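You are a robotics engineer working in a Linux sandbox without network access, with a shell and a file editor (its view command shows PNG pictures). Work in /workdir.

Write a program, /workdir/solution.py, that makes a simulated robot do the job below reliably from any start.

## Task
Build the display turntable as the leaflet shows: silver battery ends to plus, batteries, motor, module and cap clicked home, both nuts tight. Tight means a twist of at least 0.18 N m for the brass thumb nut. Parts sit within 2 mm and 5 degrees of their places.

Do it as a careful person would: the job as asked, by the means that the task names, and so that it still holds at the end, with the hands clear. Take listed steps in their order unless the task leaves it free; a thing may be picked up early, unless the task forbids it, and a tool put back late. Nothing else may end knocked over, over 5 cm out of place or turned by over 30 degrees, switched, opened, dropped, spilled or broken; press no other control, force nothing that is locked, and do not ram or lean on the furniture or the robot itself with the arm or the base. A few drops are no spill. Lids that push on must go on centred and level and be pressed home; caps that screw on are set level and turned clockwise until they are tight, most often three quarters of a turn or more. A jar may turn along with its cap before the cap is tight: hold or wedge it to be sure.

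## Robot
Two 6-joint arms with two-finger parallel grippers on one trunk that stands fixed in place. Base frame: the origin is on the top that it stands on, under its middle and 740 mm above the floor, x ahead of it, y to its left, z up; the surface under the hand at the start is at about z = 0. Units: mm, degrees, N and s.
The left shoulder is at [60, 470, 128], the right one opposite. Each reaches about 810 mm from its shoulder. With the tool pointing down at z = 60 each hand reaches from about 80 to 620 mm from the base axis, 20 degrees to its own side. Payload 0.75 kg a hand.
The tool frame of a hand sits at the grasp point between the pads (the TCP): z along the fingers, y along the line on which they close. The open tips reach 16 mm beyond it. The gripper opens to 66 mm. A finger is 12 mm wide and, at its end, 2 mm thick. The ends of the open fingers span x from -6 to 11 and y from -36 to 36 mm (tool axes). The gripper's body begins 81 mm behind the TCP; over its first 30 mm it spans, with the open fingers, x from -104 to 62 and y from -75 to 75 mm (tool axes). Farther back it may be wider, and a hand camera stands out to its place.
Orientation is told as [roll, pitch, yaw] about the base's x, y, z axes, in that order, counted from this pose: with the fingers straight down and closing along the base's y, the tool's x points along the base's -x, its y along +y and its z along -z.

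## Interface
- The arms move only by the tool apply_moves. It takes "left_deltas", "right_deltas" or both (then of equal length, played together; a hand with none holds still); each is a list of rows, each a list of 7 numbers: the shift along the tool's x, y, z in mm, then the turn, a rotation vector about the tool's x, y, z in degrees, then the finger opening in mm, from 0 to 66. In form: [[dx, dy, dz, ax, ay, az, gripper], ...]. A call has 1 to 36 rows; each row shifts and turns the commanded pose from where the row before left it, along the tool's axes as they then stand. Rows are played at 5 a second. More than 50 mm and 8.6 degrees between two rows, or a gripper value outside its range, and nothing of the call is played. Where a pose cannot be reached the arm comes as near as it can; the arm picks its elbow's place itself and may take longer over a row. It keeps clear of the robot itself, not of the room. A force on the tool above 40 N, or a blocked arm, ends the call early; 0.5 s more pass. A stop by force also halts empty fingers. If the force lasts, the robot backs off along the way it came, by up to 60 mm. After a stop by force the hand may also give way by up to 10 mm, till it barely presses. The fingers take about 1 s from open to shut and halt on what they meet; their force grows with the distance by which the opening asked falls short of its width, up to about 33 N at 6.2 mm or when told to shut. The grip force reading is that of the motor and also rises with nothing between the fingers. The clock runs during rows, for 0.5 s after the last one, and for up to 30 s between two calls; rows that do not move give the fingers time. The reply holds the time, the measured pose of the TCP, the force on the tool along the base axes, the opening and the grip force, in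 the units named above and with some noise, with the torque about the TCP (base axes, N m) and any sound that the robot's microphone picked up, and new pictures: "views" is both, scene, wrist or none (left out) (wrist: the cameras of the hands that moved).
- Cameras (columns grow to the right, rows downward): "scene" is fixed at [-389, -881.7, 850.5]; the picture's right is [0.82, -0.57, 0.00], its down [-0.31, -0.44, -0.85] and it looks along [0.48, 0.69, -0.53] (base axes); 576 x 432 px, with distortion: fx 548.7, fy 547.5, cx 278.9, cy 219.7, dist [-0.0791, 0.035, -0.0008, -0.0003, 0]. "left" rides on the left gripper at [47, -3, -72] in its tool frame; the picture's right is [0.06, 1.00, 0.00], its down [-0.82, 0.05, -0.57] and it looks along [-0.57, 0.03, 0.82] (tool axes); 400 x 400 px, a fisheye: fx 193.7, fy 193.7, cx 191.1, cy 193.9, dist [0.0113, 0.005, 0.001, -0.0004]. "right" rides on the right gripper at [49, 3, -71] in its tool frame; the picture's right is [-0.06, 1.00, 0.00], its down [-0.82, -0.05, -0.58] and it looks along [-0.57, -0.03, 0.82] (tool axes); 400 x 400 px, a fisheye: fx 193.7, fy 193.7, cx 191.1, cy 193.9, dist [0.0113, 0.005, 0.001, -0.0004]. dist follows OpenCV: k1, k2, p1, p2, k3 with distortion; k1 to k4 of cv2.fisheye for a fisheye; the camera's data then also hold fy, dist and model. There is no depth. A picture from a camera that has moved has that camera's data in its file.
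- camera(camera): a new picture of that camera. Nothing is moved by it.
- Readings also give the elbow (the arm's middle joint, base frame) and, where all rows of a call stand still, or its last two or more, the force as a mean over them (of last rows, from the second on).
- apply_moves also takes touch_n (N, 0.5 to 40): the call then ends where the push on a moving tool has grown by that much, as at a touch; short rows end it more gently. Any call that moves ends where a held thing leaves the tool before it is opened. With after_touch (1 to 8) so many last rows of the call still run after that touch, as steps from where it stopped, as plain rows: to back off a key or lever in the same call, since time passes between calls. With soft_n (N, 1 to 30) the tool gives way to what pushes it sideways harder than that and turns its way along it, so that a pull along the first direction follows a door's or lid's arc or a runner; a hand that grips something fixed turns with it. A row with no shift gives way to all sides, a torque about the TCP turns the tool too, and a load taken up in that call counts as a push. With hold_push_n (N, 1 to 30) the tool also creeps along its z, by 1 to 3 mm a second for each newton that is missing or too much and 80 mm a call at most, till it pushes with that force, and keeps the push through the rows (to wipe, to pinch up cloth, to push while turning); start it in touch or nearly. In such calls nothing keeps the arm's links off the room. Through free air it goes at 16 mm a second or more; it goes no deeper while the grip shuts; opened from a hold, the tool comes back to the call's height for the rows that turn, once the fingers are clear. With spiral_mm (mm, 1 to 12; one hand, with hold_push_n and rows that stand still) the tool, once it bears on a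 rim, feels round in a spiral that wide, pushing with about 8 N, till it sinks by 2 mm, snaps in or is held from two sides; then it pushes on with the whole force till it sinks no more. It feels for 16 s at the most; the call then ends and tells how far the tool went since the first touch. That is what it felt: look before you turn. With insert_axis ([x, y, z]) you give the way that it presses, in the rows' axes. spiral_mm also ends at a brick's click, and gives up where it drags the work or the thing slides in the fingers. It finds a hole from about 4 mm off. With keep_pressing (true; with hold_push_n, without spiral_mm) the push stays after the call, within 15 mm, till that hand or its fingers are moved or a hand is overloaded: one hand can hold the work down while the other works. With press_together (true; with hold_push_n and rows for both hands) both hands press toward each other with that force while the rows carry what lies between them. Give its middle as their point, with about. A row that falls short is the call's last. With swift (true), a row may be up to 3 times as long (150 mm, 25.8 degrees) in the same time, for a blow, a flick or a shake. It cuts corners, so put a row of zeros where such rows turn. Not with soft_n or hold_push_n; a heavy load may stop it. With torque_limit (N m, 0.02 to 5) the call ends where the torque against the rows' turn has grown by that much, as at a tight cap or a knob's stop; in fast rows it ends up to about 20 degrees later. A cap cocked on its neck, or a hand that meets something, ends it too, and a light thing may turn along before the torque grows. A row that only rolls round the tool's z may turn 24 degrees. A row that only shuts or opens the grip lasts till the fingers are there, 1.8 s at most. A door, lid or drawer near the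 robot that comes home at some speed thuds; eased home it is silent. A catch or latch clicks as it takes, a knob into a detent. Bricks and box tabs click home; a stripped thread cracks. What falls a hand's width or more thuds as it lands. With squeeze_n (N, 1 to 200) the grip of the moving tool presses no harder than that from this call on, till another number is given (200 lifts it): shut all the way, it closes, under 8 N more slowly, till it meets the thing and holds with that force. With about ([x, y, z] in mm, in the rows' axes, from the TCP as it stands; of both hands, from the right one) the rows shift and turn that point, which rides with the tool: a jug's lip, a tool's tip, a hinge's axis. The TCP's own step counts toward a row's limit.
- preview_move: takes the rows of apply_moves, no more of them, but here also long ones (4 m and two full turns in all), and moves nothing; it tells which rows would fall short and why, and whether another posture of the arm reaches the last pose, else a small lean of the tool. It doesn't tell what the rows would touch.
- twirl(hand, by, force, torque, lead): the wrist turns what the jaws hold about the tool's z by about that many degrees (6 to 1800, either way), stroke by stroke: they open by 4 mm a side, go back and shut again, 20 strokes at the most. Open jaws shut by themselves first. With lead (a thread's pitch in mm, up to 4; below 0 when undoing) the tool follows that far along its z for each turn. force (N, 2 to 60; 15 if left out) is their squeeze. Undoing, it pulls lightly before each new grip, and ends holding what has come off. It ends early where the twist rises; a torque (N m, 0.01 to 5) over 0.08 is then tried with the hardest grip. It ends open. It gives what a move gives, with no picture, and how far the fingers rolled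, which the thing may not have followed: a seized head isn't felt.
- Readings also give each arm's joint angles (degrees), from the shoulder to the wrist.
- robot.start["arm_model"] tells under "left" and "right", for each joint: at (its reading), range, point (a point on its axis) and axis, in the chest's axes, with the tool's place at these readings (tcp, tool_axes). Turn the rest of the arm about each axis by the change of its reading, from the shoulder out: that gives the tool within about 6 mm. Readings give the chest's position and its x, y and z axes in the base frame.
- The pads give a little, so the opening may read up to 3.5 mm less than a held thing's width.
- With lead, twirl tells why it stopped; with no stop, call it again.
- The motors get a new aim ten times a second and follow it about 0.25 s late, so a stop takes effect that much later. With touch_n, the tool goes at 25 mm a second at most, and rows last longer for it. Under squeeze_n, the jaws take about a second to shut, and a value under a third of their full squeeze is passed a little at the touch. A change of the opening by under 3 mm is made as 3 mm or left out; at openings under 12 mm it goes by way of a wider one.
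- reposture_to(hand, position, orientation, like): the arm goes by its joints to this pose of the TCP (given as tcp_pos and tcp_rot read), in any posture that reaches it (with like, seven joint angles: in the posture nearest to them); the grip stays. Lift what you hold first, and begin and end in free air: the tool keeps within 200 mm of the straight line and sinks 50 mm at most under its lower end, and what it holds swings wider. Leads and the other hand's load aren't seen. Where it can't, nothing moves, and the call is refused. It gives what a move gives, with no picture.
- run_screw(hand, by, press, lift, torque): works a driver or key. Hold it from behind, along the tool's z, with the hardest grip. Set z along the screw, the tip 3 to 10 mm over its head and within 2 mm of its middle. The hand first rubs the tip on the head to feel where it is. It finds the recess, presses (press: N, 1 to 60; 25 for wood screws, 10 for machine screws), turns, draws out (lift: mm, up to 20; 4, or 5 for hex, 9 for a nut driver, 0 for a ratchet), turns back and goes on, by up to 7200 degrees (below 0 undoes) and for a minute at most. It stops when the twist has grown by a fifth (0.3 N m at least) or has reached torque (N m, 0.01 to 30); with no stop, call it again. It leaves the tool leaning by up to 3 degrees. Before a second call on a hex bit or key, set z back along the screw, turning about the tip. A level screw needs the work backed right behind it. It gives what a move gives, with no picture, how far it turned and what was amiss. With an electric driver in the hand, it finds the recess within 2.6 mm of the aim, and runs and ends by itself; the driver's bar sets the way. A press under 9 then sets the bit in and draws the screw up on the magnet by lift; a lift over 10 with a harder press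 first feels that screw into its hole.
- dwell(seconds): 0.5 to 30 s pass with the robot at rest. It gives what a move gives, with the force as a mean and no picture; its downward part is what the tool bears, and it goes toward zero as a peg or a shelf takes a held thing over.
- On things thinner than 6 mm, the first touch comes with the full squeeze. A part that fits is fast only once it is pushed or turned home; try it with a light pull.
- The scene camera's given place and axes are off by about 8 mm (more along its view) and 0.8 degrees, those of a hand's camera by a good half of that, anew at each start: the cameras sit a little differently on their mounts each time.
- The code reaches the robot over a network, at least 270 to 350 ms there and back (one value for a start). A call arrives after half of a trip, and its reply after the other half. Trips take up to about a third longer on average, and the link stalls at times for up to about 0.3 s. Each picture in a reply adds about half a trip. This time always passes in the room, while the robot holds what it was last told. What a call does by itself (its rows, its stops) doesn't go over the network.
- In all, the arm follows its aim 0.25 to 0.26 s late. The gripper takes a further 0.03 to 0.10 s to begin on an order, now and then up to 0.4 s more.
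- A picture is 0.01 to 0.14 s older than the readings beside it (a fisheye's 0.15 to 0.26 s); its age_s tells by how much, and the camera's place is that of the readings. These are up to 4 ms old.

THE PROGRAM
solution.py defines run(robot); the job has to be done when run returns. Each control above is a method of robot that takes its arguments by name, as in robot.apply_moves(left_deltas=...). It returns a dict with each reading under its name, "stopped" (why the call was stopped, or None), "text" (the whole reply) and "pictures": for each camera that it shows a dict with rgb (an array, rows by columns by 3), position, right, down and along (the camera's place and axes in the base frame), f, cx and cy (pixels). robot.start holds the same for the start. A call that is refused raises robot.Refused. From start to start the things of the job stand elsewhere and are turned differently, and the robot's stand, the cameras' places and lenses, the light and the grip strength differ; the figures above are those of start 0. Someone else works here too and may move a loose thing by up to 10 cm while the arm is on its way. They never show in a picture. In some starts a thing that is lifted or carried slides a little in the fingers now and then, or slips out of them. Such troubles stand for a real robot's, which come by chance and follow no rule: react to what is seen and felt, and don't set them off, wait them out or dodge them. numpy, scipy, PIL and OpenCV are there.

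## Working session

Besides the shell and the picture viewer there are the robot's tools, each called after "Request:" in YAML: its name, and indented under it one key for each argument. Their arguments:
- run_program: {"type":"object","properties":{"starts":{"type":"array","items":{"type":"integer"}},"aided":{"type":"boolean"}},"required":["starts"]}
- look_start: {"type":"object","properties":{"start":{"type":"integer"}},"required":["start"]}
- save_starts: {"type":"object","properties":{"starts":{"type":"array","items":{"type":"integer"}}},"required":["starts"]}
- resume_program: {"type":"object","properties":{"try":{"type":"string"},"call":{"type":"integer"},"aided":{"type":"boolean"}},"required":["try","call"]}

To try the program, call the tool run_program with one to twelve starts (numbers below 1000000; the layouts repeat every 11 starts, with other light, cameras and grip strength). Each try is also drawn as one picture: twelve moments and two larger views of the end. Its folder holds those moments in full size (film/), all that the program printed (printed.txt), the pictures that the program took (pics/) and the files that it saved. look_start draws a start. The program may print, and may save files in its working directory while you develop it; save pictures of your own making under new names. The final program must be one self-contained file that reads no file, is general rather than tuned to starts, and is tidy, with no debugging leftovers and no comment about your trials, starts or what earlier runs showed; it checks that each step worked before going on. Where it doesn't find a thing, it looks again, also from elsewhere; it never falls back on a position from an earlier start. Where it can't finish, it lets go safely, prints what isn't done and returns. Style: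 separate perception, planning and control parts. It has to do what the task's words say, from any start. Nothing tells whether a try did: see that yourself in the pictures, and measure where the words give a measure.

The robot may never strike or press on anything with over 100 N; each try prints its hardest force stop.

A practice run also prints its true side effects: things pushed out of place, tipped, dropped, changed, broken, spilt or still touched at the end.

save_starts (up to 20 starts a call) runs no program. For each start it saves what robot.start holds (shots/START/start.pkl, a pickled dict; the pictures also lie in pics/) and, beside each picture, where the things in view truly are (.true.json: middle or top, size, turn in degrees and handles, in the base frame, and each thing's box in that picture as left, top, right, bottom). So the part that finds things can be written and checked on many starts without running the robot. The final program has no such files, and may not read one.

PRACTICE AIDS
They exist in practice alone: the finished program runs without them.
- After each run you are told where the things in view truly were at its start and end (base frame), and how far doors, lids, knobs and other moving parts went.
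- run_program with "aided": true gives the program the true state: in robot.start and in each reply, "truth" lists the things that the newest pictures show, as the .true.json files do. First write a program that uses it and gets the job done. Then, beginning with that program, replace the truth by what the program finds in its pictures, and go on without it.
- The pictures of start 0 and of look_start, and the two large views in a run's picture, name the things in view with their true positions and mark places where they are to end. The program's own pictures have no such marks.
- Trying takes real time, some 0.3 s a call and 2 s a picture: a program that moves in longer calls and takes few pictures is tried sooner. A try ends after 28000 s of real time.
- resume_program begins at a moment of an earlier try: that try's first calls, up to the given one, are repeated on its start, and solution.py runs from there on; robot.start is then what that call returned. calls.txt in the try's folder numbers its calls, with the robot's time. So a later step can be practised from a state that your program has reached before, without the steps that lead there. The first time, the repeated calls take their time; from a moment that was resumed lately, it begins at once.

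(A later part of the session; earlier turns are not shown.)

Request:
run_program:
  starts: [22,23,24,25,26,27,28,29,30,31,32]
  aided: true

```text
start 22: the program ran to its end; ended at 3071 s after 1737 calls; force stops 0; side effects: none; picture: runs/036_start22/film.png
truly, at the start (base frame, mm): white gear middle [213.0, -245.0, 17.0], turned -90.0 degrees; yellow gear middle [210.0, -42.0, 17.0], turned 170.0 degrees; blue gear middle [283.0, -176.0, 17.0], turned 153.0 degrees; red drive gear middle [288.0, -263.0, 39.0], turned -123.0 degrees; clear top plate middle [373.0, 385.0, 18.0], turned -90.0 degrees; steel ball middle [249.0, 297.0, 17.0], turned 125.0 degrees; steel ball middle [262.0, 229.0, 17.0], turned -174.0 degrees; steel ball middle [180.0, 25.0, 17.0], turned -162.0 degrees; black platter middle [468.0, -258.0, 18.0], turned -87.0 degrees; green battery middle [209.0, 522.0, 7.0], turned -12.0 degrees; green battery middle [189.0, 285.0, 17.0], turned -2.0 degrees; brass thumb nut middle [241.0, 411.0, 17.0], turned -171.0 degrees; brass thumb nut middle [183.0, 188.0, 17.0], turned -92.0 degrees; round motor middle [224.0, 340.0, 22.0], turned 77.0 degrees; speed module middle [158.0, 120.0, 17.0], turned -134.0 degrees; silver centre cap middle [476.0, -141.0, 11.0], turned 87.0 degrees
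truly, at the end (base frame, mm): red drive gear middle [313.0, 110.0, 84.0], turned -92.0 degrees; clear top plate middle [313.0, 111.0, 76.0], turned -90.0 degrees; black platter middle [313.0, 110.0, 95.0], turned -7.0 degrees; brass thumb nut middle [255.0, 188.0, 79.0], turned 115.0 degrees; brass thumb nut middle [371.0, 32.0, 79.0], turned -113.0 degrees; round motor middle [276.0, 100.0, 33.0], turned 92.0 degrees; silver centre cap middle [193.0, -14.0, 21.0], turned 16.0 degrees; turntable chassis middle [313.0, 110.0, 47.0], turned -90.0 degrees; turntable project board middle [313.0, 110.0, 7.0], turned -90.0 degrees; turntable leaflet middle [583.0, 110.0, 133.0], turned -90.0 degrees
Trying again: the fingers missed the battery.
Trying again: the platter does not go into its place.
Trying again: the platter does not go into its place.
Trying again: the platter does not go into its place.
Trying again: the platter does not go into its place.
Trying again: the cap has moved.
Trying again: the cap has moved.
Trying again: the cap has moved.
Trying again: the cap has moved.
Trying again: the cap has moved.
>CAP_S or TR[0]>CAP_T: raise RuntimeError('DEV CAP')
                                             ^^^^^^^^^^^^^^^^^^^^^^^^^^^^^
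RuntimeError: DEV CAP

start 23: the program ran to its end; ended at 2221 s after 1079 calls; force stops 0; side effects: none; picture: runs/036_start23/film.png
truly, at the start (base frame, mm): white gear middle [517.0, -288.0, 16.0], turned 86.0 degrees; yellow gear middle [225.0, -63.0, 17.0], turned 19.0 degrees; blue gear middle [228.0, -137.0, 17.0], turned -9.0 degrees; red drive gear middle [382.0, -257.0, 39.0], turned -45.0 degrees; clear top plate middle [423.0, 385.0, 18.0], turned -90.0 degrees; steel ball middle [202.0, 93.0, 7.0], turned 99.0 degrees; steel ball middle [246.0, 240.0, 17.0], turned -90.0 degrees; steel ball middle [238.0, 303.0, 17.0], turned 110.0 degrees; black platter middle [418.0, -115.0, 19.0], turned -90.0 degrees; green battery middle [308.0, 249.0, 17.0], turned 150.0 degrees; green battery middle [203.0, 197.0, 7.0], turned -88.0 degrees; brass thumb nut middle [257.0, 140.0, 17.0], turned -126.0 degrees; brass thumb nut middle [288.0, -100.0, 17.0], turned 127.0 degrees; round motor middle [247.0, 410.0, 22.0], turned -13.0 degrees; speed module middle [241.0, 18.0, 19.0], turned 39.0 degrees; silver centre cap middle [319.0, -154.0, 17.0], turned 151.0 degrees
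truly, at the end (base frame, mm): yellow gear middle [361.0, 56.0, 52.0], turned 36.0 degrees; clear top plate middle [362.0, 110.0, 76.0], turned -90.0 degrees; black platter middle [362.0, 110.0, 95.0], turned 40.0 degrees; brass thumb nut middle [305.0, 189.0, 79.0], turned 149.0 degrees; brass thumb nut middle [420.0, 32.0, 79.0], turned 136.0 degrees; silver centre cap middle [362.0, 110.0, 111.0], turned -108.0 degrees; yellow paint bottle middle [381.0, -594.0, 41.0], turned -90.0 degrees; needle oil bottle middle [325.0, -594.0, 31.0], turned -90.0 degrees; small colour cup middle [439.0, -594.0, 24.0], turned -90.0 degrees; green paint bottle middle [381.0, -652.0, 41.0], turned -90.0 degrees; cleaner bottle middle [381.0, -710.0, 44.0], turned -90.0 degrees; airbrush middle [317.0, -720.0, 17.0], turned -90.0 degrees; airbrush project board middle [461.0, -710.0, 5.0], turned -90.0 degrees; red paint bottle middle [381.0, -768.0, 41.0], turned -90.0 degrees; turntable chassis middle [362.0, 110.0, 47.0], turned -90.0 degrees; turntable project board middle [363.0, 110.0, 7.0], turned -90.0 degrees
The pictures do not confirm that the nut is in its seat.

start 24: the program ran to its end; ended at 2093 s after 1055 calls; force stops 0; side effects: none; picture: runs/036_start24/film.png
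truly, at the start (base frame, mm): white gear middle [272.0, -208.0, 17.0], turned -14.0 degrees; yellow gear middle [217.0, -131.0, 17.0], turned 87.0 degrees; blue gear middle [443.0, -332.0, 17.0], turned 150.0 degrees; red drive gear middle [358.0, -348.0, 39.0], turned -90.0 degrees; clear top plate middle [423.0, 285.0, 18.0], turned -90.0 degrees; steel ball middle [302.0, 315.0, 17.0], turned -150.0 degrees; steel ball middle [247.0, 137.0, 17.0], turned 128.0 degrees; steel ball middle [66.0, 220.0, 7.0], turned -81.0 degrees; black platter middle [418.0, -215.0, 19.0], turned -90.0 degrees; green battery middle [248.0, 458.0, 7.0], turned -1.0 degrees; green battery middle [255.0, 355.0, 17.0], turned -90.0 degrees; brass thumb nut middle [206.0, 75.0, 11.0], turned -21.0 degrees; brass thumb nut middle [205.0, -209.0, 11.0], turned 115.0 degrees; round motor middle [286.0, 229.0, 22.0], turned -134.0 degrees; speed module middle [383.0, 417.0, 16.0], turned 77.0 degrees; silver centre cap middle [501.0, -401.0, 11.0], turned 76.0 degrees
truly, at the end (base frame, mm): white gear middle [334.0, -30.0, 47.0], turned -1.0 degrees; yellow gear middle [362.0, -44.0, 52.0], turned 85.0 degrees; red drive gear middle [363.0, 10.0, 84.0], turned -42.0 degrees; clear top plate middle [363.0, 10.0, 76.0], turned -90.0 degrees; steel ball middle [338.0, -35.0, 80.0], turned -135.0 degrees; steel ball middle [337.0, 56.0, 80.0], turned 135.0 degrees; steel ball middle [416.0, 10.0, 80.0], turned 7.0 degrees; black platter middle [363.0, 10.0, 95.0], turned -42.0 degrees; brass thumb nut middle [421.0, -68.0, 79.0], turned 35.0 degrees; brass thumb nut middle [305.0, 88.0, 79.0], turned -17.0 degrees; silver centre cap middle [363.0, 10.0, 111.0], turned -153.0 degrees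; yellow paint bottle middle [381.0, -694.0, 41.0], turned -90.0 degrees; needle oil bottle middle [325.0, -694.0, 31.0], turned -90.0 degrees; small colour cup middle [439.0, -694.0, 24.0], turned -90.0 degrees; green paint bottle middle [381.0, -752.0, 41.0], turned -90.0 degrees; cleaner bottle middle [381.0, -810.0, 44.0], turned -90.0 degrees
Trying again: the chassis is not where it was.

start 25: the program ran to its end; ended at 1528 s after 1047 calls; force stops 0; side effects: none; picture: runs/036_start25/film.png
truly, at the start (base frame, mm): white gear middle [213.0, -395.0, 17.0], turned -90.0 degrees; yellow gear middle [207.0, -180.0, 17.0], turned 25.0 degrees; blue gear middle [235.0, -311.0, 17.0], turned -5.0 degrees; red drive gear middle [477.0, -430.0, 36.0], turned 32.0 degrees; clear top plate middle [433.0, 306.0, 18.0], turned -171.0 degrees; steel ball middle [433.0, 192.0, 17.0], turned 55.0 degrees; steel ball middle [203.0, 112.0, 17.0], turned -179.0 degrees; steel ball middle [401.0, 193.0, 17.0], turned -162.0 degrees; black platter middle [368.0, -265.0, 19.0], turned -90.0 degrees; green battery middle [229.0, 351.0, 17.0], turned -179.0 degrees; green battery middle [191.0, 273.0, 19.0], turned 27.0 degrees; brass thumb nut middle [308.0, 148.0, 17.0], turned 23.0 degrees; brass thumb nut middle [273.0, 104.0, 17.0], turned -87.0 degrees; round motor middle [222.0, 172.0, 22.0], turned 51.0 degrees; speed module middle [174.0, 72.0, 19.0], turned -123.0 degrees; silver centre cap middle [332.0, -388.0, 17.0], turned 36.0 degrees
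truly, at the end (base frame, mm): white gear middle [285.0, -80.0, 47.0], turned -55.0 degrees; yellow gear middle [312.0, -94.0, 52.0], turned 25.0 degrees; blue gear middle [331.0, -70.0, 57.0], turned 9.0 degrees; red drive gear middle [313.0, -40.0, 84.0], turned 92.0 degrees; clear top plate middle [430.0, 259.0, 25.0], turned -163.0 degrees; steel ball middle [203.0, 112.0, 17.0], turned -179.0 degrees; black platter middle [368.0, -265.0, 19.0], turned -90.0 degrees; green battery middle [293.0, 21.0, 31.0], turned -90.0 degrees; green battery middle [331.0, 21.0, 32.0], turned -90.0 degrees; brass thumb nut middle [308.0, 148.0, 17.0], turned 23.0 degrees; brass thumb nut middle [273.0, 104.0, 17.0], turned -87.0 degrees; round motor middle [277.0, -50.0, 33.0], turned 80.0 degrees; speed module middle [367.0, -19.0, 29.0], turned -90.0 degrees; silver centre cap middle [332.0, -388.0, 17.0], turned 36.0 degrees; turntable chassis middle [313.0, -40.0, 47.0], turned -90.0 degrees; turntable project board middle [313.0, -40.0, 7.0], turned -90.0 degrees
Trying again: the white gear has moved.
Trying again: the white gear is not where it was seen.
Trying again: the chassis is not where it was.
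Trying again: the top plate is not where it was seen.
Trying again: the top plate is not where it was seen.
Trying again: the top plate is not where it was seen.
Trying again: the top plate is not where it was seen.
Trying again: the top plate is not where it was seen.
Trying again: the top plate is not where it was seen.
Trying again: the top plate is not where it was seen.
>CAP_S or TR[0]>CAP_T: raise RuntimeError('DEV CAP')
                                             ^^^^^^^^^^^^^^^^^^^^^^^^^^^^^
RuntimeError: DEV CAP

start 26: the program ran to its end; ended at 1646 s after 566 calls; force stops 0; side effects: none; picture: runs/036_start26/film.png
truly, at the start (base frame, mm): white gear middle [349.0, -186.0, 17.0], turned -80.0 degrees; yellow gear middle [168.0, -155.0, 17.0], turned -155.0 degrees; blue gear middle [226.0, -228.0, 17.0], turned -72.0 degrees; red drive gear middle [317.0, -301.0, 39.0], turned 100.0 degrees; clear top plate middle [373.0, 335.0, 18.0], turned -90.0 degrees; steel ball middle [267.0, 452.0, 17.0], turned -16.0 degrees; steel ball middle [163.0, 95.0, 17.0], turned 37.0 degrees; steel ball middle [239.0, 294.0, 17.0], turned -116.0 degrees; black platter middle [451.0, -330.0, 19.0], turned 169.0 degrees; green battery middle [164.0, 203.0, 17.0], turned 8.0 degrees; green battery middle [134.0, 153.0, 7.0], turned -92.0 degrees; brass thumb nut middle [242.0, 185.0, 17.0], turned -114.0 degrees; brass thumb nut middle [187.0, -8.0, 17.0], turned -135.0 degrees; round motor middle [188.0, 346.0, 22.0], turned 131.0 degrees; speed module middle [212.0, 467.0, 16.0], turned 78.0 degrees; silver centre cap middle [450.0, -198.0, 17.0], turned -35.0 degrees
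truly, at the end (base frame, mm): white gear middle [349.0, -186.0, 17.0], turned -80.0 degrees; yellow gear middle [168.0, -155.0, 17.0], turned -155.0 degrees; blue gear middle [226.0, -228.0, 17.0], turned -72.0 degrees; red drive gear middle [317.0, -301.0, 39.0], turned 100.0 degrees; clear top plate middle [373.0, 335.0, 18.0], turned -90.0 degrees; steel ball middle [267.0, 452.0, 17.0], turned -16.0 degrees; steel ball middle [163.0, 95.0, 17.0], turned 37.0 degrees; steel ball middle [239.0, 294.0, 17.0], turned -116.0 degrees; black platter middle [451.0, -330.0, 19.0], turned 169.0 degrees; green battery middle [293.0, 121.0, 32.0], turned -90.0 degrees; green battery middle [331.0, 121.0, 31.0], turned -90.0 degrees; brass thumb nut middle [242.0, 185.0, 17.0], turned -114.0 degrees; brass thumb nut middle [187.0, -8.0, 17.0], turned -134.0 degrees; round motor middle [188.0, 346.0, 22.0], turned 131.0 degrees; speed module middle [210.0, 499.0, 8.0], turned -97.0 degrees; silver centre cap middle [450.0, -198.0, 17.0], turned -35.0 degrees
Trying again: the fingers missed the module.
Trying again: the module is not where it was seen.
Trying again: no module is to be seen.
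Trying again: the module is not where it was seen.
Trying again: no module is to be seen.
Trying again: the module is not where it was seen.
Trying again: no module is to be seen.
Trying again: the module is not where it was seen.
Trying again: no module is to be seen.
Trying again: the module is not where it was seen.
>CAP_S or TR[0]>CAP_T: raise RuntimeError('DEV CAP')
                                             ^^^^^^^^^^^^^^^^^^^^^^^^^^^^^
RuntimeError: DEV CAP

start 27: the program ran to its end; ended at 2176 s after 1376 calls; force stops 0; side effects: none; picture: runs/036_start27/film.png
truly, at the start (base frame, mm): white gear middle [243.0, -73.0, 17.0], turned -168.0 degrees; yellow gear middle [208.0, -146.0, 15.0], turned -131.0 degrees; blue gear middle [337.0, -271.0, 17.0], turned -20.0 degrees; red drive gear middle [351.0, -141.0, 39.0], turned -39.0 degrees; clear top plate middle [460.0, 339.0, 18.0], turned 178.0 degrees; steel ball middle [260.0, 63.0, 17.0], turned -13.0 degrees; steel ball middle [314.0, 145.0, 17.0], turned 155.0 degrees; steel ball middle [346.0, 161.0, 17.0], turned 14.0 degrees; black platter middle [505.0, -367.0, 19.0], turned 18.0 degrees; green battery middle [280.0, 284.0, 17.0], turned -148.0 degrees; green battery middle [214.0, 396.0, 17.0], turned -137.0 degrees; brass thumb nut middle [237.0, 263.0, 17.0], turned -41.0 degrees; brass thumb nut middle [214.0, 159.0, 17.0], turned 102.0 degrees; round motor middle [250.0, 100.0, 22.0], turned -91.0 degrees; speed module middle [279.0, 422.0, 9.0], turned -3.0 degrees; silver centre cap middle [265.0, -400.0, 11.0], turned -20.0 degrees
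truly, at the end (base frame, mm): white gear middle [334.0, -30.0, 47.0], turned -174.0 degrees; yellow gear middle [361.0, -44.0, 52.0], turned 122.0 degrees; red drive gear middle [363.0, 10.0, 84.0], turned -18.0 degrees; clear top plate middle [362.0, 10.0, 76.0], turned -90.0 degrees; steel ball middle [336.0, -35.0, 80.0], turned 32.0 degrees; steel ball middle [336.0, 56.0, 80.0], turned 169.0 degrees; steel ball middle [414.0, 10.0, 80.0], turned -15.0 degrees; black platter middle [362.0, 10.0, 95.0], turned 72.0 degrees; brass thumb nut middle [420.0, -68.0, 79.0], turned -126.0 degrees; brass thumb nut middle [305.0, 88.0, 79.0], turned 59.0 degrees; silver centre cap middle [363.0, 10.0, 111.0], turned 117.0 degrees; yellow paint bottle middle [381.0, -694.0, 41.0], turned -90.0 degrees; needle oil bottle middle [325.0, -694.0, 31.0], turned -90.0 degrees; small colour cup middle [439.0, -694.0, 24.0], turned -90.0 degrees; green paint bottle middle [381.0, -752.0, 41.0], turned -90.0 degrees; cleaner bottle middle [381.0, -810.0, 44.0], turned -90.0 degrees
Trying again: the right arm stopped: stopped in row 6 (right hand): the held thing left the tool; the commanded pose is now the measured one.

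start 28: the program ran to its end; ended at 1863 s after 1076 calls; force stops 0; side effects: turntable plate is still touched; picture: runs/036_start28/film.png
truly, at the start (base frame, mm): white gear middle [205.0, -433.0, 17.0], turned 127.0 degrees; yellow gear middle [234.0, -191.0, 17.0], turned 45.0 degrees; blue gear middle [213.0, -310.0, 17.0], turned -90.0 degrees; red drive gear middle [342.0, -391.0, 39.0], turned -25.0 degrees; clear top plate middle [373.0, 235.0, 18.0], turned -90.0 degrees; steel ball middle [278.0, 359.0, 17.0], turned -75.0 degrees; steel ball middle [168.0, 334.0, 17.0], turned 150.0 degrees; steel ball middle [152.0, -33.0, 7.0], turned 77.0 degrees; black platter middle [368.0, -265.0, 19.0], turned -90.0 degrees; green battery middle [209.0, 267.0, 17.0], turned 175.0 degrees; green battery middle [225.0, 334.0, 17.0], turned 92.0 degrees; brass thumb nut middle [305.0, 97.0, 17.0], turned -41.0 degrees; brass thumb nut middle [200.0, -119.0, 17.0], turned 120.0 degrees; round motor middle [185.0, 88.0, 22.0], turned 16.0 degrees; speed module middle [179.0, 174.0, 19.0], turned 167.0 degrees; silver centre cap middle [457.0, -413.0, 17.0], turned 50.0 degrees
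truly, at the end (base frame, mm): white gear middle [285.0, -80.0, 47.0], turned 172.0 degrees; yellow gear middle [312.0, -94.0, 52.0], turned 43.0 degrees; blue gear middle [331.0, -70.0, 57.0], turned -74.0 degrees; red drive gear middle [313.0, -40.0, 84.0], turned 21.0 degrees; clear top plate middle [329.0, 200.0, 49.0], turned -76.0 degrees; steel ball middle [152.0, -33.0, 7.0], turned 77.0 degrees; black platter middle [368.0, -265.0, 19.0], turned -90.0 degrees; green battery middle [331.0, 21.0, 31.0], turned -90.0 degrees; green battery middle [293.0, 21.0, 31.0], turned -90.0 degrees; brass thumb nut middle [305.0, 92.0, 17.0], turned -45.0 degrees; brass thumb nut middle [200.0, -119.0, 17.0], turned 119.0 degrees; round motor middle [276.0, -50.0, 33.0], turned 47.0 degrees; speed module middle [367.0, -20.0, 29.0], turned -90.0 degrees; silver centre cap middle [457.0, -413.0, 17.0], turned 50.0 degrees; turntable chassis middle [313.0, -40.0, 47.0], turned -90.0 degrees; turntable project board middle [313.0, -40.0, 7.0], turned -90.0 degrees
Trying again: no white gear is to be seen.
Trying again: the white gear is not where it was seen.
Trying again: the chassis is not where it was.
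Trying again: the chassis is not where it was.
Trying again: the left arm stopped: stopped in row 6 (left hand): the held thing left the tool; the commanded pose is now the measured one.
Trying again: the chassis is not where it was.
Trying again: the chassis is not where it was.
Trying again: the chassis is not where it was.
Trying again: the chassis is not where it was.
Trying again: the chassis is not where it was.
>CAP_S or TR[0]>CAP_T: raise RuntimeError('DEV CAP')
                                             ^^^^^^^^^^^^^^^^^^^^^^^^^^^^^
RuntimeError: DEV CAP

start 29: the program ran to its end; ended at 2213 s after 1093 calls; force stops 0; side effects: none; picture: runs/036_start29/film.png
truly, at the start (base frame, mm): white gear middle [270.0, -298.0, 15.0], turned -121.0 degrees; yellow gear middle [224.0, -137.0, 17.0], turned -127.0 degrees; blue gear middle [257.0, -219.0, 17.0], turned -113.0 degrees; red drive gear middle [401.0, -243.0, 39.0], turned 79.0 degrees; clear top plate middle [493.0, 419.0, 18.0], turned -173.0 degrees; steel ball middle [252.0, 285.0, 17.0], turned 171.0 degrees; steel ball middle [220.0, 277.0, 17.0], turned 20.0 degrees; steel ball middle [240.0, 30.0, 17.0], turned 88.0 degrees; black platter middle [418.0, -115.0, 19.0], turned -90.0 degrees; green battery middle [304.0, 553.0, 7.0], turned -148.0 degrees; green battery middle [309.0, 425.0, 17.0], turned -6.0 degrees; brass thumb nut middle [220.0, 323.0, 17.0], turned -65.0 degrees; brass thumb nut middle [278.0, -47.0, 17.0], turned -43.0 degrees; round motor middle [219.0, 453.0, 22.0], turned 105.0 degrees; speed module middle [361.0, 249.0, 19.0], turned -105.0 degrees; silver centre cap middle [496.0, -242.0, 17.0], turned -69.0 degrees
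truly, at the end (base frame, mm): white gear middle [334.0, 71.0, 47.0], turned 15.0 degrees; yellow gear middle [362.0, 56.0, 52.0], turned -129.0 degrees; clear top plate middle [363.0, 110.0, 76.0], turned -89.0 degrees; black platter middle [363.0, 111.0, 95.0], turned -28.0 degrees; brass thumb nut middle [305.0, 188.0, 79.0], turned -91.0 degrees; brass thumb nut middle [421.0, 32.0, 79.0], turned -37.0 degrees; silver centre cap middle [363.0, 110.0, 111.0], turned 2.0 degrees; yellow paint bottle middle [381.0, -594.0, 41.0], turned -90.0 degrees; needle oil bottle middle [325.0, -594.0, 31.0], turned -90.0 degrees; small colour cup middle [439.0, -594.0, 24.0], turned -90.0 degrees; green paint bottle middle [381.0, -652.0, 41.0], turned -90.0 degrees; cleaner bottle middle [381.0, -710.0, 44.0], turned -90.0 degrees; airbrush middle [318.0, -720.0, 17.0], turned -90.0 degrees; airbrush project board middle [461.0, -710.0, 5.0], turned -90.0 degrees; red paint bottle middle [381.0, -768.0, 41.0], turned -90.0 degrees; turntable chassis middle [363.0, 110.0, 47.0], turned -90.0 degrees
Trying again: the fingers missed the module.
Trying again: the module is not where it was seen.

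start 30: the program ran to its end; ended at 2315 s after 1292 calls; force stops 0; side effects: none; picture: runs/036_start30/film.png
truly, at the start (base frame, mm): white gear middle [286.0, -273.0, 17.0], turned 76.0 degrees; yellow gear middle [202.0, -33.0, 14.0], turned 154.0 degrees; blue gear middle [508.0, -254.0, 17.0], turned -112.0 degrees; red drive gear middle [382.0, -266.0, 39.0], turned 158.0 degrees; clear top plate middle [496.0, 440.0, 18.0], turned 3.0 degrees; steel ball middle [235.0, 426.0, 17.0], turned 172.0 degrees; steel ball middle [113.0, 144.0, 7.0], turned -82.0 degrees; steel ball middle [206.0, 240.0, 7.0], turned 117.0 degrees; black platter middle [347.0, -72.0, 19.0], turned 88.0 degrees; green battery middle [325.0, 249.0, 17.0], turned 3.0 degrees; green battery middle [251.0, 567.0, 7.0], turned 168.0 degrees; brass thumb nut middle [217.0, 186.0, 17.0], turned 124.0 degrees; brass thumb nut middle [285.0, 370.0, 17.0], turned -91.0 degrees; round motor middle [258.0, 259.0, 22.0], turned 104.0 degrees; speed module middle [228.0, 315.0, 19.0], turned -50.0 degrees; silver centre cap middle [271.0, -208.0, 17.0], turned -104.0 degrees
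truly, at the end (base frame, mm): clear top plate middle [363.0, 111.0, 76.0], turned -90.0 degrees; black platter middle [363.0, 110.0, 95.0], turned 142.0 degrees; brass thumb nut middle [305.0, 188.0, 79.0], turned 113.0 degrees; brass thumb nut middle [421.0, 32.0, 79.0], turned -159.0 degrees; silver centre cap middle [363.0, 110.0, 111.0], turned -58.0 degrees; yellow paint bottle middle [381.0, -594.0, 41.0], turned -90.0 degrees; needle oil bottle middle [325.0, -594.0, 31.0], turned -90.0 degrees; small colour cup middle [439.0, -594.0, 24.0], turned -90.0 degrees; green paint bottle middle [381.0, -652.0, 41.0], turned -90.0 degrees; cleaner bottle middle [381.0, -710.0, 44.0], turned -90.0 degrees; airbrush middle [318.0, -720.0, 17.0], turned -90.0 degrees; airbrush project board middle [461.0, -710.0, 5.0], turned -90.0 degrees; red paint bottle middle [381.0, -768.0, 41.0], turned -90.0 degrees; turntable chassis middle [363.0, 110.0, 47.0], turned -90.0 degrees; turntable project board middle [363.0, 110.0, 7.0], turned -90.0 degrees; airbrush caddy middle [552.0, -710.0, 21.0], turned -90.0 degrees

start 31: the program ran to its end; ended at 3693 s after 2049 calls; force stops 0; side effects: none; picture: runs/036_start31/film.png
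truly, at the start (base frame, mm): white gear middle [284.0, -236.0, 17.0], turned 71.0 degrees; yellow gear middle [240.0, 6.0, 17.0], turned 96.0 degrees; blue gear middle [226.0, -135.0, 17.0], turned 89.0 degrees; red drive gear middle [356.0, -302.0, 37.0], turned 174.0 degrees; clear top plate middle [423.0, 385.0, 18.0], turned -90.0 degrees; steel ball middle [335.0, 241.0, 17.0], turned 148.0 degrees; steel ball middle [204.0, 87.0, 7.0], turned -14.0 degrees; steel ball middle [301.0, 235.0, 17.0], turned 162.0 degrees; black platter middle [418.0, -115.0, 19.0], turned -90.0 degrees; green battery middle [325.0, 470.0, 17.0], turned -81.0 degrees; green battery middle [223.0, 292.0, 17.0], turned 152.0 degrees; brass thumb nut middle [311.0, -20.0, 17.0], turned 33.0 degrees; brass thumb nut middle [205.0, 202.0, 12.0], turned 66.0 degrees; round motor middle [233.0, 354.0, 22.0], turned 126.0 degrees; speed module middle [207.0, 438.0, 16.0], turned -44.0 degrees; silver centre cap middle [434.0, -278.0, 17.0], turned -104.0 degrees
truly, at the end (base frame, mm): red drive gear middle [363.0, 111.0, 84.0], turned -156.0 degrees; clear top plate middle [363.0, 111.0, 76.0], turned -91.0 degrees; steel ball middle [338.0, 156.0, 80.0], turned 180.0 degrees; steel ball middle [415.0, 110.0, 80.0], turned -59.0 degrees; steel ball middle [337.0, 65.0, 80.0], turned -166.0 degrees; black platter middle [108.0, 118.0, 9.0], turned -45.0 degrees; brass thumb nut middle [305.0, 189.0, 79.0], turned 55.0 degrees; brass thumb nut middle [421.0, 33.0, 79.0], turned 92.0 degrees; silver centre cap middle [434.0, -278.0, 16.0], turned -104.0 degrees; yellow paint bottle middle [381.0, -594.0, 41.0], turned -90.0 degrees; needle oil bottle middle [325.0, -594.0, 31.0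], turned -90.0 degrees; green paint bottle middle [381.0, -652.0, 41.0], turned -90.0 degrees; turntable chassis middle [363.0, 111.0, 46.0], turned -90.0 degrees; turntable project board middle [363.0, 110.0, 7.0], turned -90.0 degrees; cleaner bottle middle [381.0, -710.0, 44.0], turned -90.0 degrees; airbrush middle [318.0, -720.0, 17.0], turned -90.0 degrees
Trying again: the fingers missed the ball.
Trying again: the platter does not go into its place.
Trying again: the platter does not go into its place.
Trying again: the platter does not go into its place.
Trying again: the platter does not go into its place.
Trying again: the platter does not go into its place.
Trying again: the platter does not go into its place.
Trying again: the platter does not go into its place.
Trying again: the platter has moved.
Trying again: the platter is not where it was seen.
>CAP_S or TR[0]>CAP_T: raise RuntimeError('DEV CAP')
                                             ^^^^^^^^^^^^^^^^^^^^^^^^^^^^^
RuntimeError: DEV CAP

start 32: the program ran to its end; ended at 1555 s after 702 calls; force stops 0; side effects: turntable plate is still touched; picture: runs/036_start32/film.png
truly, at the start (base frame, mm): white gear middle [266.0, -382.0, 17.0], turned -93.0 degrees; yellow gear middle [181.0, -132.0, 17.0], turned -110.0 degrees; blue gear middle [171.0, -275.0, 17.0], turned -70.0 degrees; red drive gear middle [358.0, -399.0, 39.0], turned -70.0 degrees; clear top plate middle [360.0, 353.0, 18.0], turned 95.0 degrees; steel ball middle [438.0, 225.0, 17.0], turned -40.0 degrees; steel ball middle [270.0, 102.0, 17.0], turned 60.0 degrees; steel ball middle [232.0, 105.0, 17.0], turned 135.0 degrees; black platter middle [388.0, -279.0, 19.0], turned -179.0 degrees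; green battery middle [211.0, 161.0, 17.0], turned 38.0 degrees; green battery middle [375.0, 206.0, 17.0], turned -89.0 degrees; brass thumb nut middle [165.0, 32.0, 17.0], turned -82.0 degrees; brass thumb nut middle [245.0, -262.0, 17.0], turned -60.0 degrees; round motor middle [309.0, 154.0, 22.0], turned 24.0 degrees; speed module middle [154.0, 197.0, 15.0], turned 169.0 degrees; silver centre cap middle [434.0, -413.0, 17.0], turned 171.0 degrees
truly, at the end (base frame, mm): white gear middle [285.0, -80.0, 47.0], turned -62.0 degrees; yellow gear middle [312.0, -95.0, 52.0], turned -126.0 degrees; blue gear middle [331.0, -70.0, 57.0], turned -69.0 degrees; red drive gear middle [313.0, -40.0, 84.0], turned -24.0 degrees; clear top plate middle [298.0, 223.0, 47.0], turned -75.0 degrees; steel ball middle [270.0, 102.0, 17.0], turned 60.0 degrees; steel ball middle [232.0, 105.0, 17.0], turned 135.0 degrees; black platter middle [388.0, -279.0, 18.0], turned -179.0 degrees; green battery middle [293.0, 21.0, 31.0], turned -90.0 degrees; green battery middle [331.0, 21.0, 31.0], turned -90.0 degrees; brass thumb nut middle [165.0, 32.0, 16.0], turned -82.0 degrees; brass thumb nut middle [245.0, -262.0, 16.0], turned -60.0 degrees; round motor middle [277.0, -50.0, 33.0], turned 39.0 degrees; speed module middle [367.0, -20.0, 29.0], turned -90.0 degrees; silver centre cap middle [434.0, -413.0, 16.0], turned 171.0 degrees; turntable chassis middle [313.0, -40.0, 46.0], turned -90.0 degrees
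Trying again: the chassis is not where it was.
Trying again: the chassis is not where it was.
Trying again: the chassis is not where it was.
Trying again: the chassis is not where it was.
Trying again: the chassis is not where it was.
Trying again: the chassis is not where it was.
Trying again: the chassis is not where it was.
Trying again: the chassis is not where it was.
Trying again: the chassis is not where it was.
Trying again: the chassis is not where it was.
>CAP_S or TR[0]>CAP_T: raise RuntimeError('DEV CAP')
                                             ^^^^^^^^^^^^^^^^^^^^^^^^^^^^^
RuntimeError: DEV CAP
```

```bash
cd /workdir; ls; wc -l src/*.py; ls tries | tail -15; cat dev/s.sh
```

```text
build.py
dev
pics
runs
shots
solution.py
src
src_v7
src_v8
start0
    26 src/00_head.py
     8 src/05_log.py
   318 src/10_geometry.py
    98 src/15_chain.py
   172 src/20_kit.py
   108 src/25_workplace.py
   326 src/30_perception.py
   226 src/35_finding.py
   290 src/40_planning.py
   253 src/50_control.py
   202 src/60_crew.py
   390 src/70_builder.py
  2417 total
#!/bin/bash
# summary of a run's out.txt: s.sh 032_start17 [from step]
f=$(ls -d /workdir/runs/$1*)/out.txt
awk -v s="${2:-0}" '/^STEP/{on=($2>=s)} on' $f | grep "STEP\|PLAN\|TROUBLE\|LOST\|SEATED\|SLID\|seated\|!!\|pushed\|down\|blocked\|snug\|stroke\|twist\|square\|tight\|no view\|END\|Error" | sed 's/np.float64//g' | cut -c1-${3:-130}ls: cannot access 'tries': No such file or directory
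```

```bash
cd /workdir; cat src/70_builder.py
```

```text
class Handler:
    """Picks parts up, brings them to places and lets them go."""

    # Where to try, in mm from the aim, when a part does not go on.
    PECKS = [0 * X, 0 * X, *(1.5 * circle(6)[[0, 3, 1, 4, 2, 5]])]
    PUSHING = 33.0  # N

    def __init__(self, crew, scout):
        self.crew, self.scout = crew, scout
        self.origin = None  # where the last part was picked up

    @property
    def workplace(self):
        return self.crew.workplace

    def pick(self, arm, part, grip):
        kind, workplace = part.kind, self.workplace
        workplace.mishaps.append(part.pose @ grip)
        hover = within_reach(workplace, arm, moved(part.pose @ grip, 45 * Z))
        opening = widest_opening(workplace, hover, kind.span(grip), (30, 20, 14, 9), part)
        if not track(part, self.crew.travel(arm, hover, opening, look=True)):
            raise Trouble(f"the {kind.name} has moved")
        self._straddle(arm, part, grip)
        before, opening = inverse(arm.hand) @ part.pose, arm.opening
        arm.set_opening(0)
        pictures = [arm.look()]
        log("  closed", arm.width, arm.force)
        if not -3.5 < arm.width - kind.span(grip) < 1.5:
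            arm.set_opening(opening)
            raise Trouble(f"the fingers missed the {kind.name}")
        workplace.forget(part)
        arm.load, arm.held, self.origin = kind, squared_up(kind, before), part.pose
        pictures.append(arm.rise(30, look=True))
        arm.check_hold()
        arm.held = find_grasp(kind, arm.held, pictures)
        workplace.mishaps.pop()

    def _straddle(self, arm, part, grip):
        """Brings the open fingers down on both sides of a part."""
        for _ in range(3):
            goal = part.pose @ grip
            opening = widest_opening(self.workplace, goal, part.kind.span(grip), (16, 12, 9), part)
            arm.go(moved(goal, 22 * Z), opening, stride=14)
            arm.approach(goal, PAD, 15, 0)
            track(part, arm.look())
            miss = arm.miss(part.pose @ grip, PAD) @ arm.hand[:3, :3]
            log("  miss", miss, arm.force)
            if (abs(miss) < (1.8, 3.5, 2.5)).all():
                return
            arm.rise(22)
        raise Trouble(f"the fingers do not get down to the {part.kind.name}")

    @staticmethod
    def has_slid(arm, picture):
        """Looks at the load, and once more if it seems to have slid; notes how it sits now."""
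        arm.check_hold()
        if find_slide(arm.load, arm.held, [picture]) is None:
            return False
        held = find_slide(arm.load, arm.held, [picture, arm.rise(15, look=True)])
        if held is not None:
            log("  SLID", gap(arm.held, held))
            arm.held = held
        return held is not None

    def bring(self, arm, targets, height):
        """Takes the load to some height over one of these poses; returns that one, and a picture."""
        for _ in range(3):
            hands = [target @ inverse(arm.held) for target in targets]
            goal = easiest(self.workplace, arm, hands, arm.span + 4, slack=2.0)[1]
            if goal is None:
                raise Trouble(f"the {arm.load.name} cannot be put there as it is held")
            target = goal @ arm.held
            picture = self.crew.travel(arm, within_reach(self.workplace, arm, moved(goal, height * Z)), look=True)
            if not self.has_slid(arm, picture):
                break
        return target, picture

    def put_down(self, arm, targets):
        """Sets the load down on the bench at one of these poses."""
        target, _ = self.bring(arm, targets, 26)
        arm.approach(target @ inverse(arm.held), arm.held[:3, 3], 18, 4)
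        self.let_down(arm)

    def let_down(self, arm):
        """Lowers the load where it is till something bears it, and lets it go."""
        skin = carry(arm.hand @ arm.held, arm.load.shape.skin)
        drop = (skin[:, 2] - self.workplace.floor(skin)).min()
        arm.heard = ""
        arm.descend(moved(arm.hand, -drop * Z), arm.held[:3, 3], -6, steering=0, stride=2)
        part = Part(arm.load, arm.hand @ arm.held)
        self.release(arm)
        self.workplace.note([part])

    def release(self, arm):
        opening = widest_opening(self.workplace, arm.hand, arm.span, (16, 12, 9, 6))
        arm.load = None
        arm.relax()
        arm.set_opening(opening)
        arm.rise(30)

    def insert(self, arm, seat, standing_off=0.0):
        """Puts the load into its seat on the chassis, or on it if it stands off by so much.

        Returns the turn of the seat that it chose.
        """
        kind, workplace = arm.load, self.workplace
        hover = kind.guide + kind.overhang + 24
        for peck in self.PECKS:
            target, picture = self.bring(arm, turns_of(workplace.chassis @ seat, kind.symmetry), hover)
            seat = inverse(workplace.chassis) @ target
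            if not self.scout.check_chassis([picture], [(kind.shape, picture.hand @ arm.held)]):
                raise ChassisMoved("the chassis is not where it was")
            target = moved(workplace.chassis @ seat, peck)
            with suppress(Stopped):
                if self._line_up(arm, target, hover - 8) and self._enter(arm, target, standing_off):
                    self.release(arm)
                    return seat
            arm.rise(max(hover - (arm.hand @ arm.held - target)[2, 3], 2))
        raise Trouble(f"the {kind.name} does not go into its place")

    @staticmethod
    def _line_up(arm, target, height):
        """Brings the load down to just over what it goes on; tells whether it is in line there."""
        goal, point, guide = target @ inverse(arm.held), arm.held[:3, 3], arm.load.guide
        for _ in range(3):
            arm.approach(goal, point, height, guide + 1.5)
            arm.check_hold()
            log("  at", -arm.miss(goal, point))
            if length(arm.miss(goal, point)[:2]) < 1.1:
                return True
            arm.rise(height - guide + 3)
        return False

    def _enter(self, arm, target, standing_off):
        """Lets the load down, and pushes it if it has to click; tells whether it went on."""
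        kind, goal, point = arm.load, target @ inverse(arm.held), arm.held[:3, 3]
        height = arm.descend(goal, point, -3.5 if kind.clicks else standing_off - 3, steering=0, stride=2)
        log("  down", height, arm.heard)
        arm.check_hold()
        if not kind.clicks:
            return height < max(standing_off + 2.2, 4.5)
        if height < kind.guide + 1:
            with suppress(Stopped):
                arm.push(goal, point, self.PUSHING)
        return "snap" in arm.heard or -arm.miss(goal, point)[2] < 1.5

    def press_home(self, arm, kind, seat):
        """Presses a part that stands in its seat with the shut fingertips; tells whether it is home."""
        crown = self.workplace.chassis @ seat @ shift(*kind.crown)
        hands = [turned @ spin(90) @ pitch(lean) @ pose(POINTING_DOWN) @ shift(*-Fingers.TIP)
                 for turned in turns_of(crown, 2 if kind.length else 24) for lean in LEANS[:5]]
        goal = easiest(self.workplace, arm, hands, 0, slack=2.0)[1]
        if goal is None:
            raise Trouble(f"the {kind.name} cannot be pressed")
        self.crew.travel(arm, within_reach(self.workplace, arm, moved(goal, (kind.guide + 24) * Z)), 0)
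        with suppress(Stopped):
            arm.approach(goal, Fingers.TIP, kind.guide + 16, -3)
            arm.push(goal, Fingers.TIP, self.PUSHING)
        height = -arm.miss(goal, Fingers.TIP)[2]
        arm.relax()
        arm.rise(25)
        return "snap" in arm.heard or height < 1.5


class NutDriver:
    """Turns a thumb nut down its stud with the wrist, and tight."""

    STROKE = 300.0       # degrees
    SINKS = 0.8          # mm a stroke
    START = 6.0          # mm over the plate, where the thread takes the nut
    TIGHT = 0.31         # N m as read; a third of it is the wrist's own friction
    AMPLE = 0.36
    GRIP = np.array([0.0, 0.0, Fingers.TIP_Z + NUT.tips])  # the nut's underside, from the tool

    def __init__(self, crew, scout, seat):
        self.crew, self.scout, self.seat = crew, scout, seat
        self.arm = crew.nearest(self.foot)

    @property
    def foot(self):
        return carry(self.crew.workplace.chassis, self.seat[:3, 3])

    def drive(self):
        self.run_down(np.clip(self.height(), 0.3, self.START))
        twist = self.tighten()
        if self.height() > 2.5 or twist < self.TIGHT:
            raise Trouble("the nut is not tight")
        return True

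    def height(self):
        """How far the nut stands over the plate."""
        error = self.scout.seat_error(self.arm, NUT, self.seat, play=self.START)
        if error is None:
            raise Trouble("the nut is not to be seen on its stud")
        return error[2]

    def hand_at(self, height, roll):
        return aimed(self.arm, self.foot + height * Z, self.GRIP, roll)

    def come_down(self, height, roll):
        arm, goal = self.arm, self.hand_at(height, roll)
        hover = within_reach(self.crew.workplace, arm, moved(goal, 26 * Z))
        self.crew.travel(arm, hover, NUT.width + 14)
        arm.approach(goal, self.GRIP, 16, 1)

    def grip(self, height):
        arm = self.arm
        for _ in range(3):
            goal = self.hand_at(height, roll_of(arm, arm.hand))
            if length(arm.miss(goal, self.GRIP)) > 1.2:
                arm.align(goal, self.GRIP)
        log("  grip", -arm.miss(goal, self.GRIP))
        arm.set_opening(0)
        if not -3.5 < arm.width - NUT.width < 1.5:
            self.let_go()
            raise Trouble("the fingers missed the nut")
        arm.bear_down(arm.hand, self.GRIP, 3)

    def let_go(self):
        self.arm.relax(NUT.width + 9)

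    def run_down(self, height):
        """Turns the nut till it meets resistance."""
        arm = self.arm
        self.come_down(height, self.STROKE / 2)
        for _ in range(12):
            self.grip(height)
            try:
                arm.roll(self.STROKE, rate=23 if height > 2 else 12, torque_limit=0.08)
            except Stopped:
                log("  snug", height, carry(arm.hand, self.GRIP) - self.foot, arm.joints[5], arm.torque[2], arm.width)
                self.let_go()
                return arm.rise(20)
            log("  stroke", height, carry(arm.hand, self.GRIP) - self.foot, arm.joints[5], arm.torque[2], arm.width)
            self.let_go()
            height = max(height - self.SINKS, 0.3)
            arm.roll(-self.STROKE)
        arm.rise(20)
        raise Trouble("the nut does not run down its thread")

    def tighten(self):
        """Short twists, since the hand rolls off a nut that no longer turns; returns the hardest."""
        arm, hardest = self.arm, 0.0
        self.come_down(0.3, 30)
        for _ in range(4):
            self.grip(0.3)
            for _ in range(3):
                arm.roll(5, rate=3, still=0)
                log("  twist", arm.torque[2], (arm.aim - arm.joints) @ arm.chain.clockwise, carry(arm.hand, self.GRIP) - self.foot, arm.width)
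                hardest = max(hardest, arm.torque[2])
            self.let_go()
            if hardest > self.AMPLE:
                break
        arm.rise(20)
        return hardest


class Builder:
    """Works through the leaflet, step by step."""

    def __init__(self, robot):
        self.crew = Crew(robot)
        self.scout = Scout(self.crew)
        self.handler = Handler(self.crew, self.scout)
        self.steps = list(LEAFLET)
        self.surveys = 0

    @property
    def workplace(self):
        return self.crew.workplace

    def build(self):
        self.scout.get_bearings()
        self.scout.survey()
        while self.steps:
            self.install(*self.steps[0])
            self.steps.pop(0)

    def install(self, kind, seat):
        if kind is PLATTER:
            seat = seat @ self.persist(self.scout.square_turn, 3)
        seat = self.persist(lambda: self.deliver(kind, seat), 12)
        if kind is NUT:
            self.persist(NutDriver(self.crew, self.scout, seat).drive, 3)
        self.workplace.add_built(Part(kind, self.workplace.chassis @ seat))

    def persist(self, action, attempts):
        """Repeats an action till it returns a result."""
        last = None
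        for _ in range(attempts):
            try:
                result = action()
                if result is not None:
                    return result
            except Trouble as trouble:
                print(f"Trying again: {trouble}.")
                log("TROUBLE", trouble)
                last = trouble
                self.empty_hands()
                if isinstance(trouble, ChassisMoved):
                    self.scout.find_chassis_again()
        raise last or Trouble("a part does not get nearer to its seat")

    def deliver(self, kind, seat):
        """Takes a part toward its seat; once it is there, returns the pose it has on the chassis."""
        arm, part = self.choose(kind, seat)
        part = self.scout.inspect(arm, part)
        targets = turns_of(self.workplace.chassis @ seat, kind.symmetry)
        way = plan_delivery(self.workplace, arm, self.crew.arms, part, targets)
        log("PLAN", kind.name, arm.side, way.cost, way.grip is not None and (angle_between(way.grip[:3, 2], -Z) // 1, kind.span(way.grip)), way.stopovers and (way.stopovers[0][:3, 3], tilt_of(way.stopovers[0])))
        if way.grip is None:
            raise Trouble(f"no way to grip the {kind.name} is free")
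        self.handler.pick(arm, part, way.grip)
        if way.stopovers:
            return self.handler.put_down(arm, way.stopovers)
        play = NutDriver.START if kind is NUT else 0.0
        return self.confirm(arm, kind, self.handler.insert(arm, seat, play), play)

    def confirm(self, arm, kind, seat, play):
        """Looks whether a part is in its seat, and presses it home if it has not clicked.

        Returns its pose on the chassis. One that was felt to go in, and is not found to have
        strayed, is taken to be in.
        """
        is_home = not kind.clicks or "snap" in arm.heard
        for _ in range(3):
            with suppress(Trouble):
                error = self.scout.seat_error(arm, kind, seat, play)
                if error is not None and not is_home:
                    is_home = self.handler.press_home(arm, kind, seat)
                elif error is not None and (abs(error) < np.add(kind.tolerance, (0, 0, play, 0, 0, 0))).all():
                    return seat @ levelled(nudge(error)) if kind.radius > 50 else seat
        log("NOT SEATED?")
        self.scout.look_around(kind, carry(self.workplace.chassis, seat[:3, 3]))
        if sum(part.score > 0.45 for part in self.workplace.candidates(kind)) == self.workplace.needed(kind):
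            raise Trouble(f"the {kind.name} has not stayed in its seat")
        print(f"The pictures do not confirm that the {kind.name} is in its seat.")
        return seat

    def choose(self, kind, seat):
        """The arm and the part that suit a step best."""
        for _ in range(2):
            if not self.workplace.candidates(kind):
                self.surveys += 1
                self.scout.survey(stagger=(0.0, 1.0, -1.0, 0.5)[self.surveys % 4])
        pairs = [(arm, part) for part in self.workplace.candidates(kind) for arm in self.crew.arms]
        if not pairs:
            raise Trouble(f"no {kind.name} is to be seen")
        targets = turns_of(self.workplace.chassis @ seat, kind.symmetry)

        def cost(pair):
            arm, part = pair
            direct = plan_carry(self.workplace, arm, part, targets, 2 * RELAY_COST).cost
            return min(direct, RELAY_COST + 1 + length(part.position - arm.chain.shoulder) / 200)

        return min(pairs, key=cost)

    def empty_hands(self):
        """After a trouble: puts down a part that is still held, and notes where a lost one fell."""
        for arm in self.crew.arms:
            spots = free_spots(self.workplace, Part(arm.load, arm.hand), [arm])[:3] if arm.load else []
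            for targets in [*(turns_of(spot, 24) for spot in spots), [self.handler.origin]]:
                if arm.load and not arm.has_lost_load():
                    with suppress(Trouble):
                        self.handler.put_down(arm, targets)
            if arm.has_lost_load():
                below = (arm.hand @ arm.held)[:3, 3] * (X + Y)
                self.workplace.loose.append(Part(arm.load, shift(*below[:2], self.workplace.floor(below))))
                log("LOST", arm.load.name, arm.hand[:3, 3], carry(inverse(self.workplace.chassis), below))
                arm.load = None
            elif arm.load:
                self.handler.let_down(arm)

    def withdraw(self):
        with suppress(Trouble):
            self.empty_hands()
        for arm in self.crew.arms:
            with suppress(Trouble):
                self.crew.park(arm)


def run(robot):
    builder = Builder(robot)
    try:
        builder.build()
    except (Trouble, robot.Refused) as trouble:
        print(f"Stopped: {trouble}.")
        print("Not done:", ", ".join(kind.name for kind, _ in builder.steps))
    if builder.workplace:
        builder.withdraw()
```

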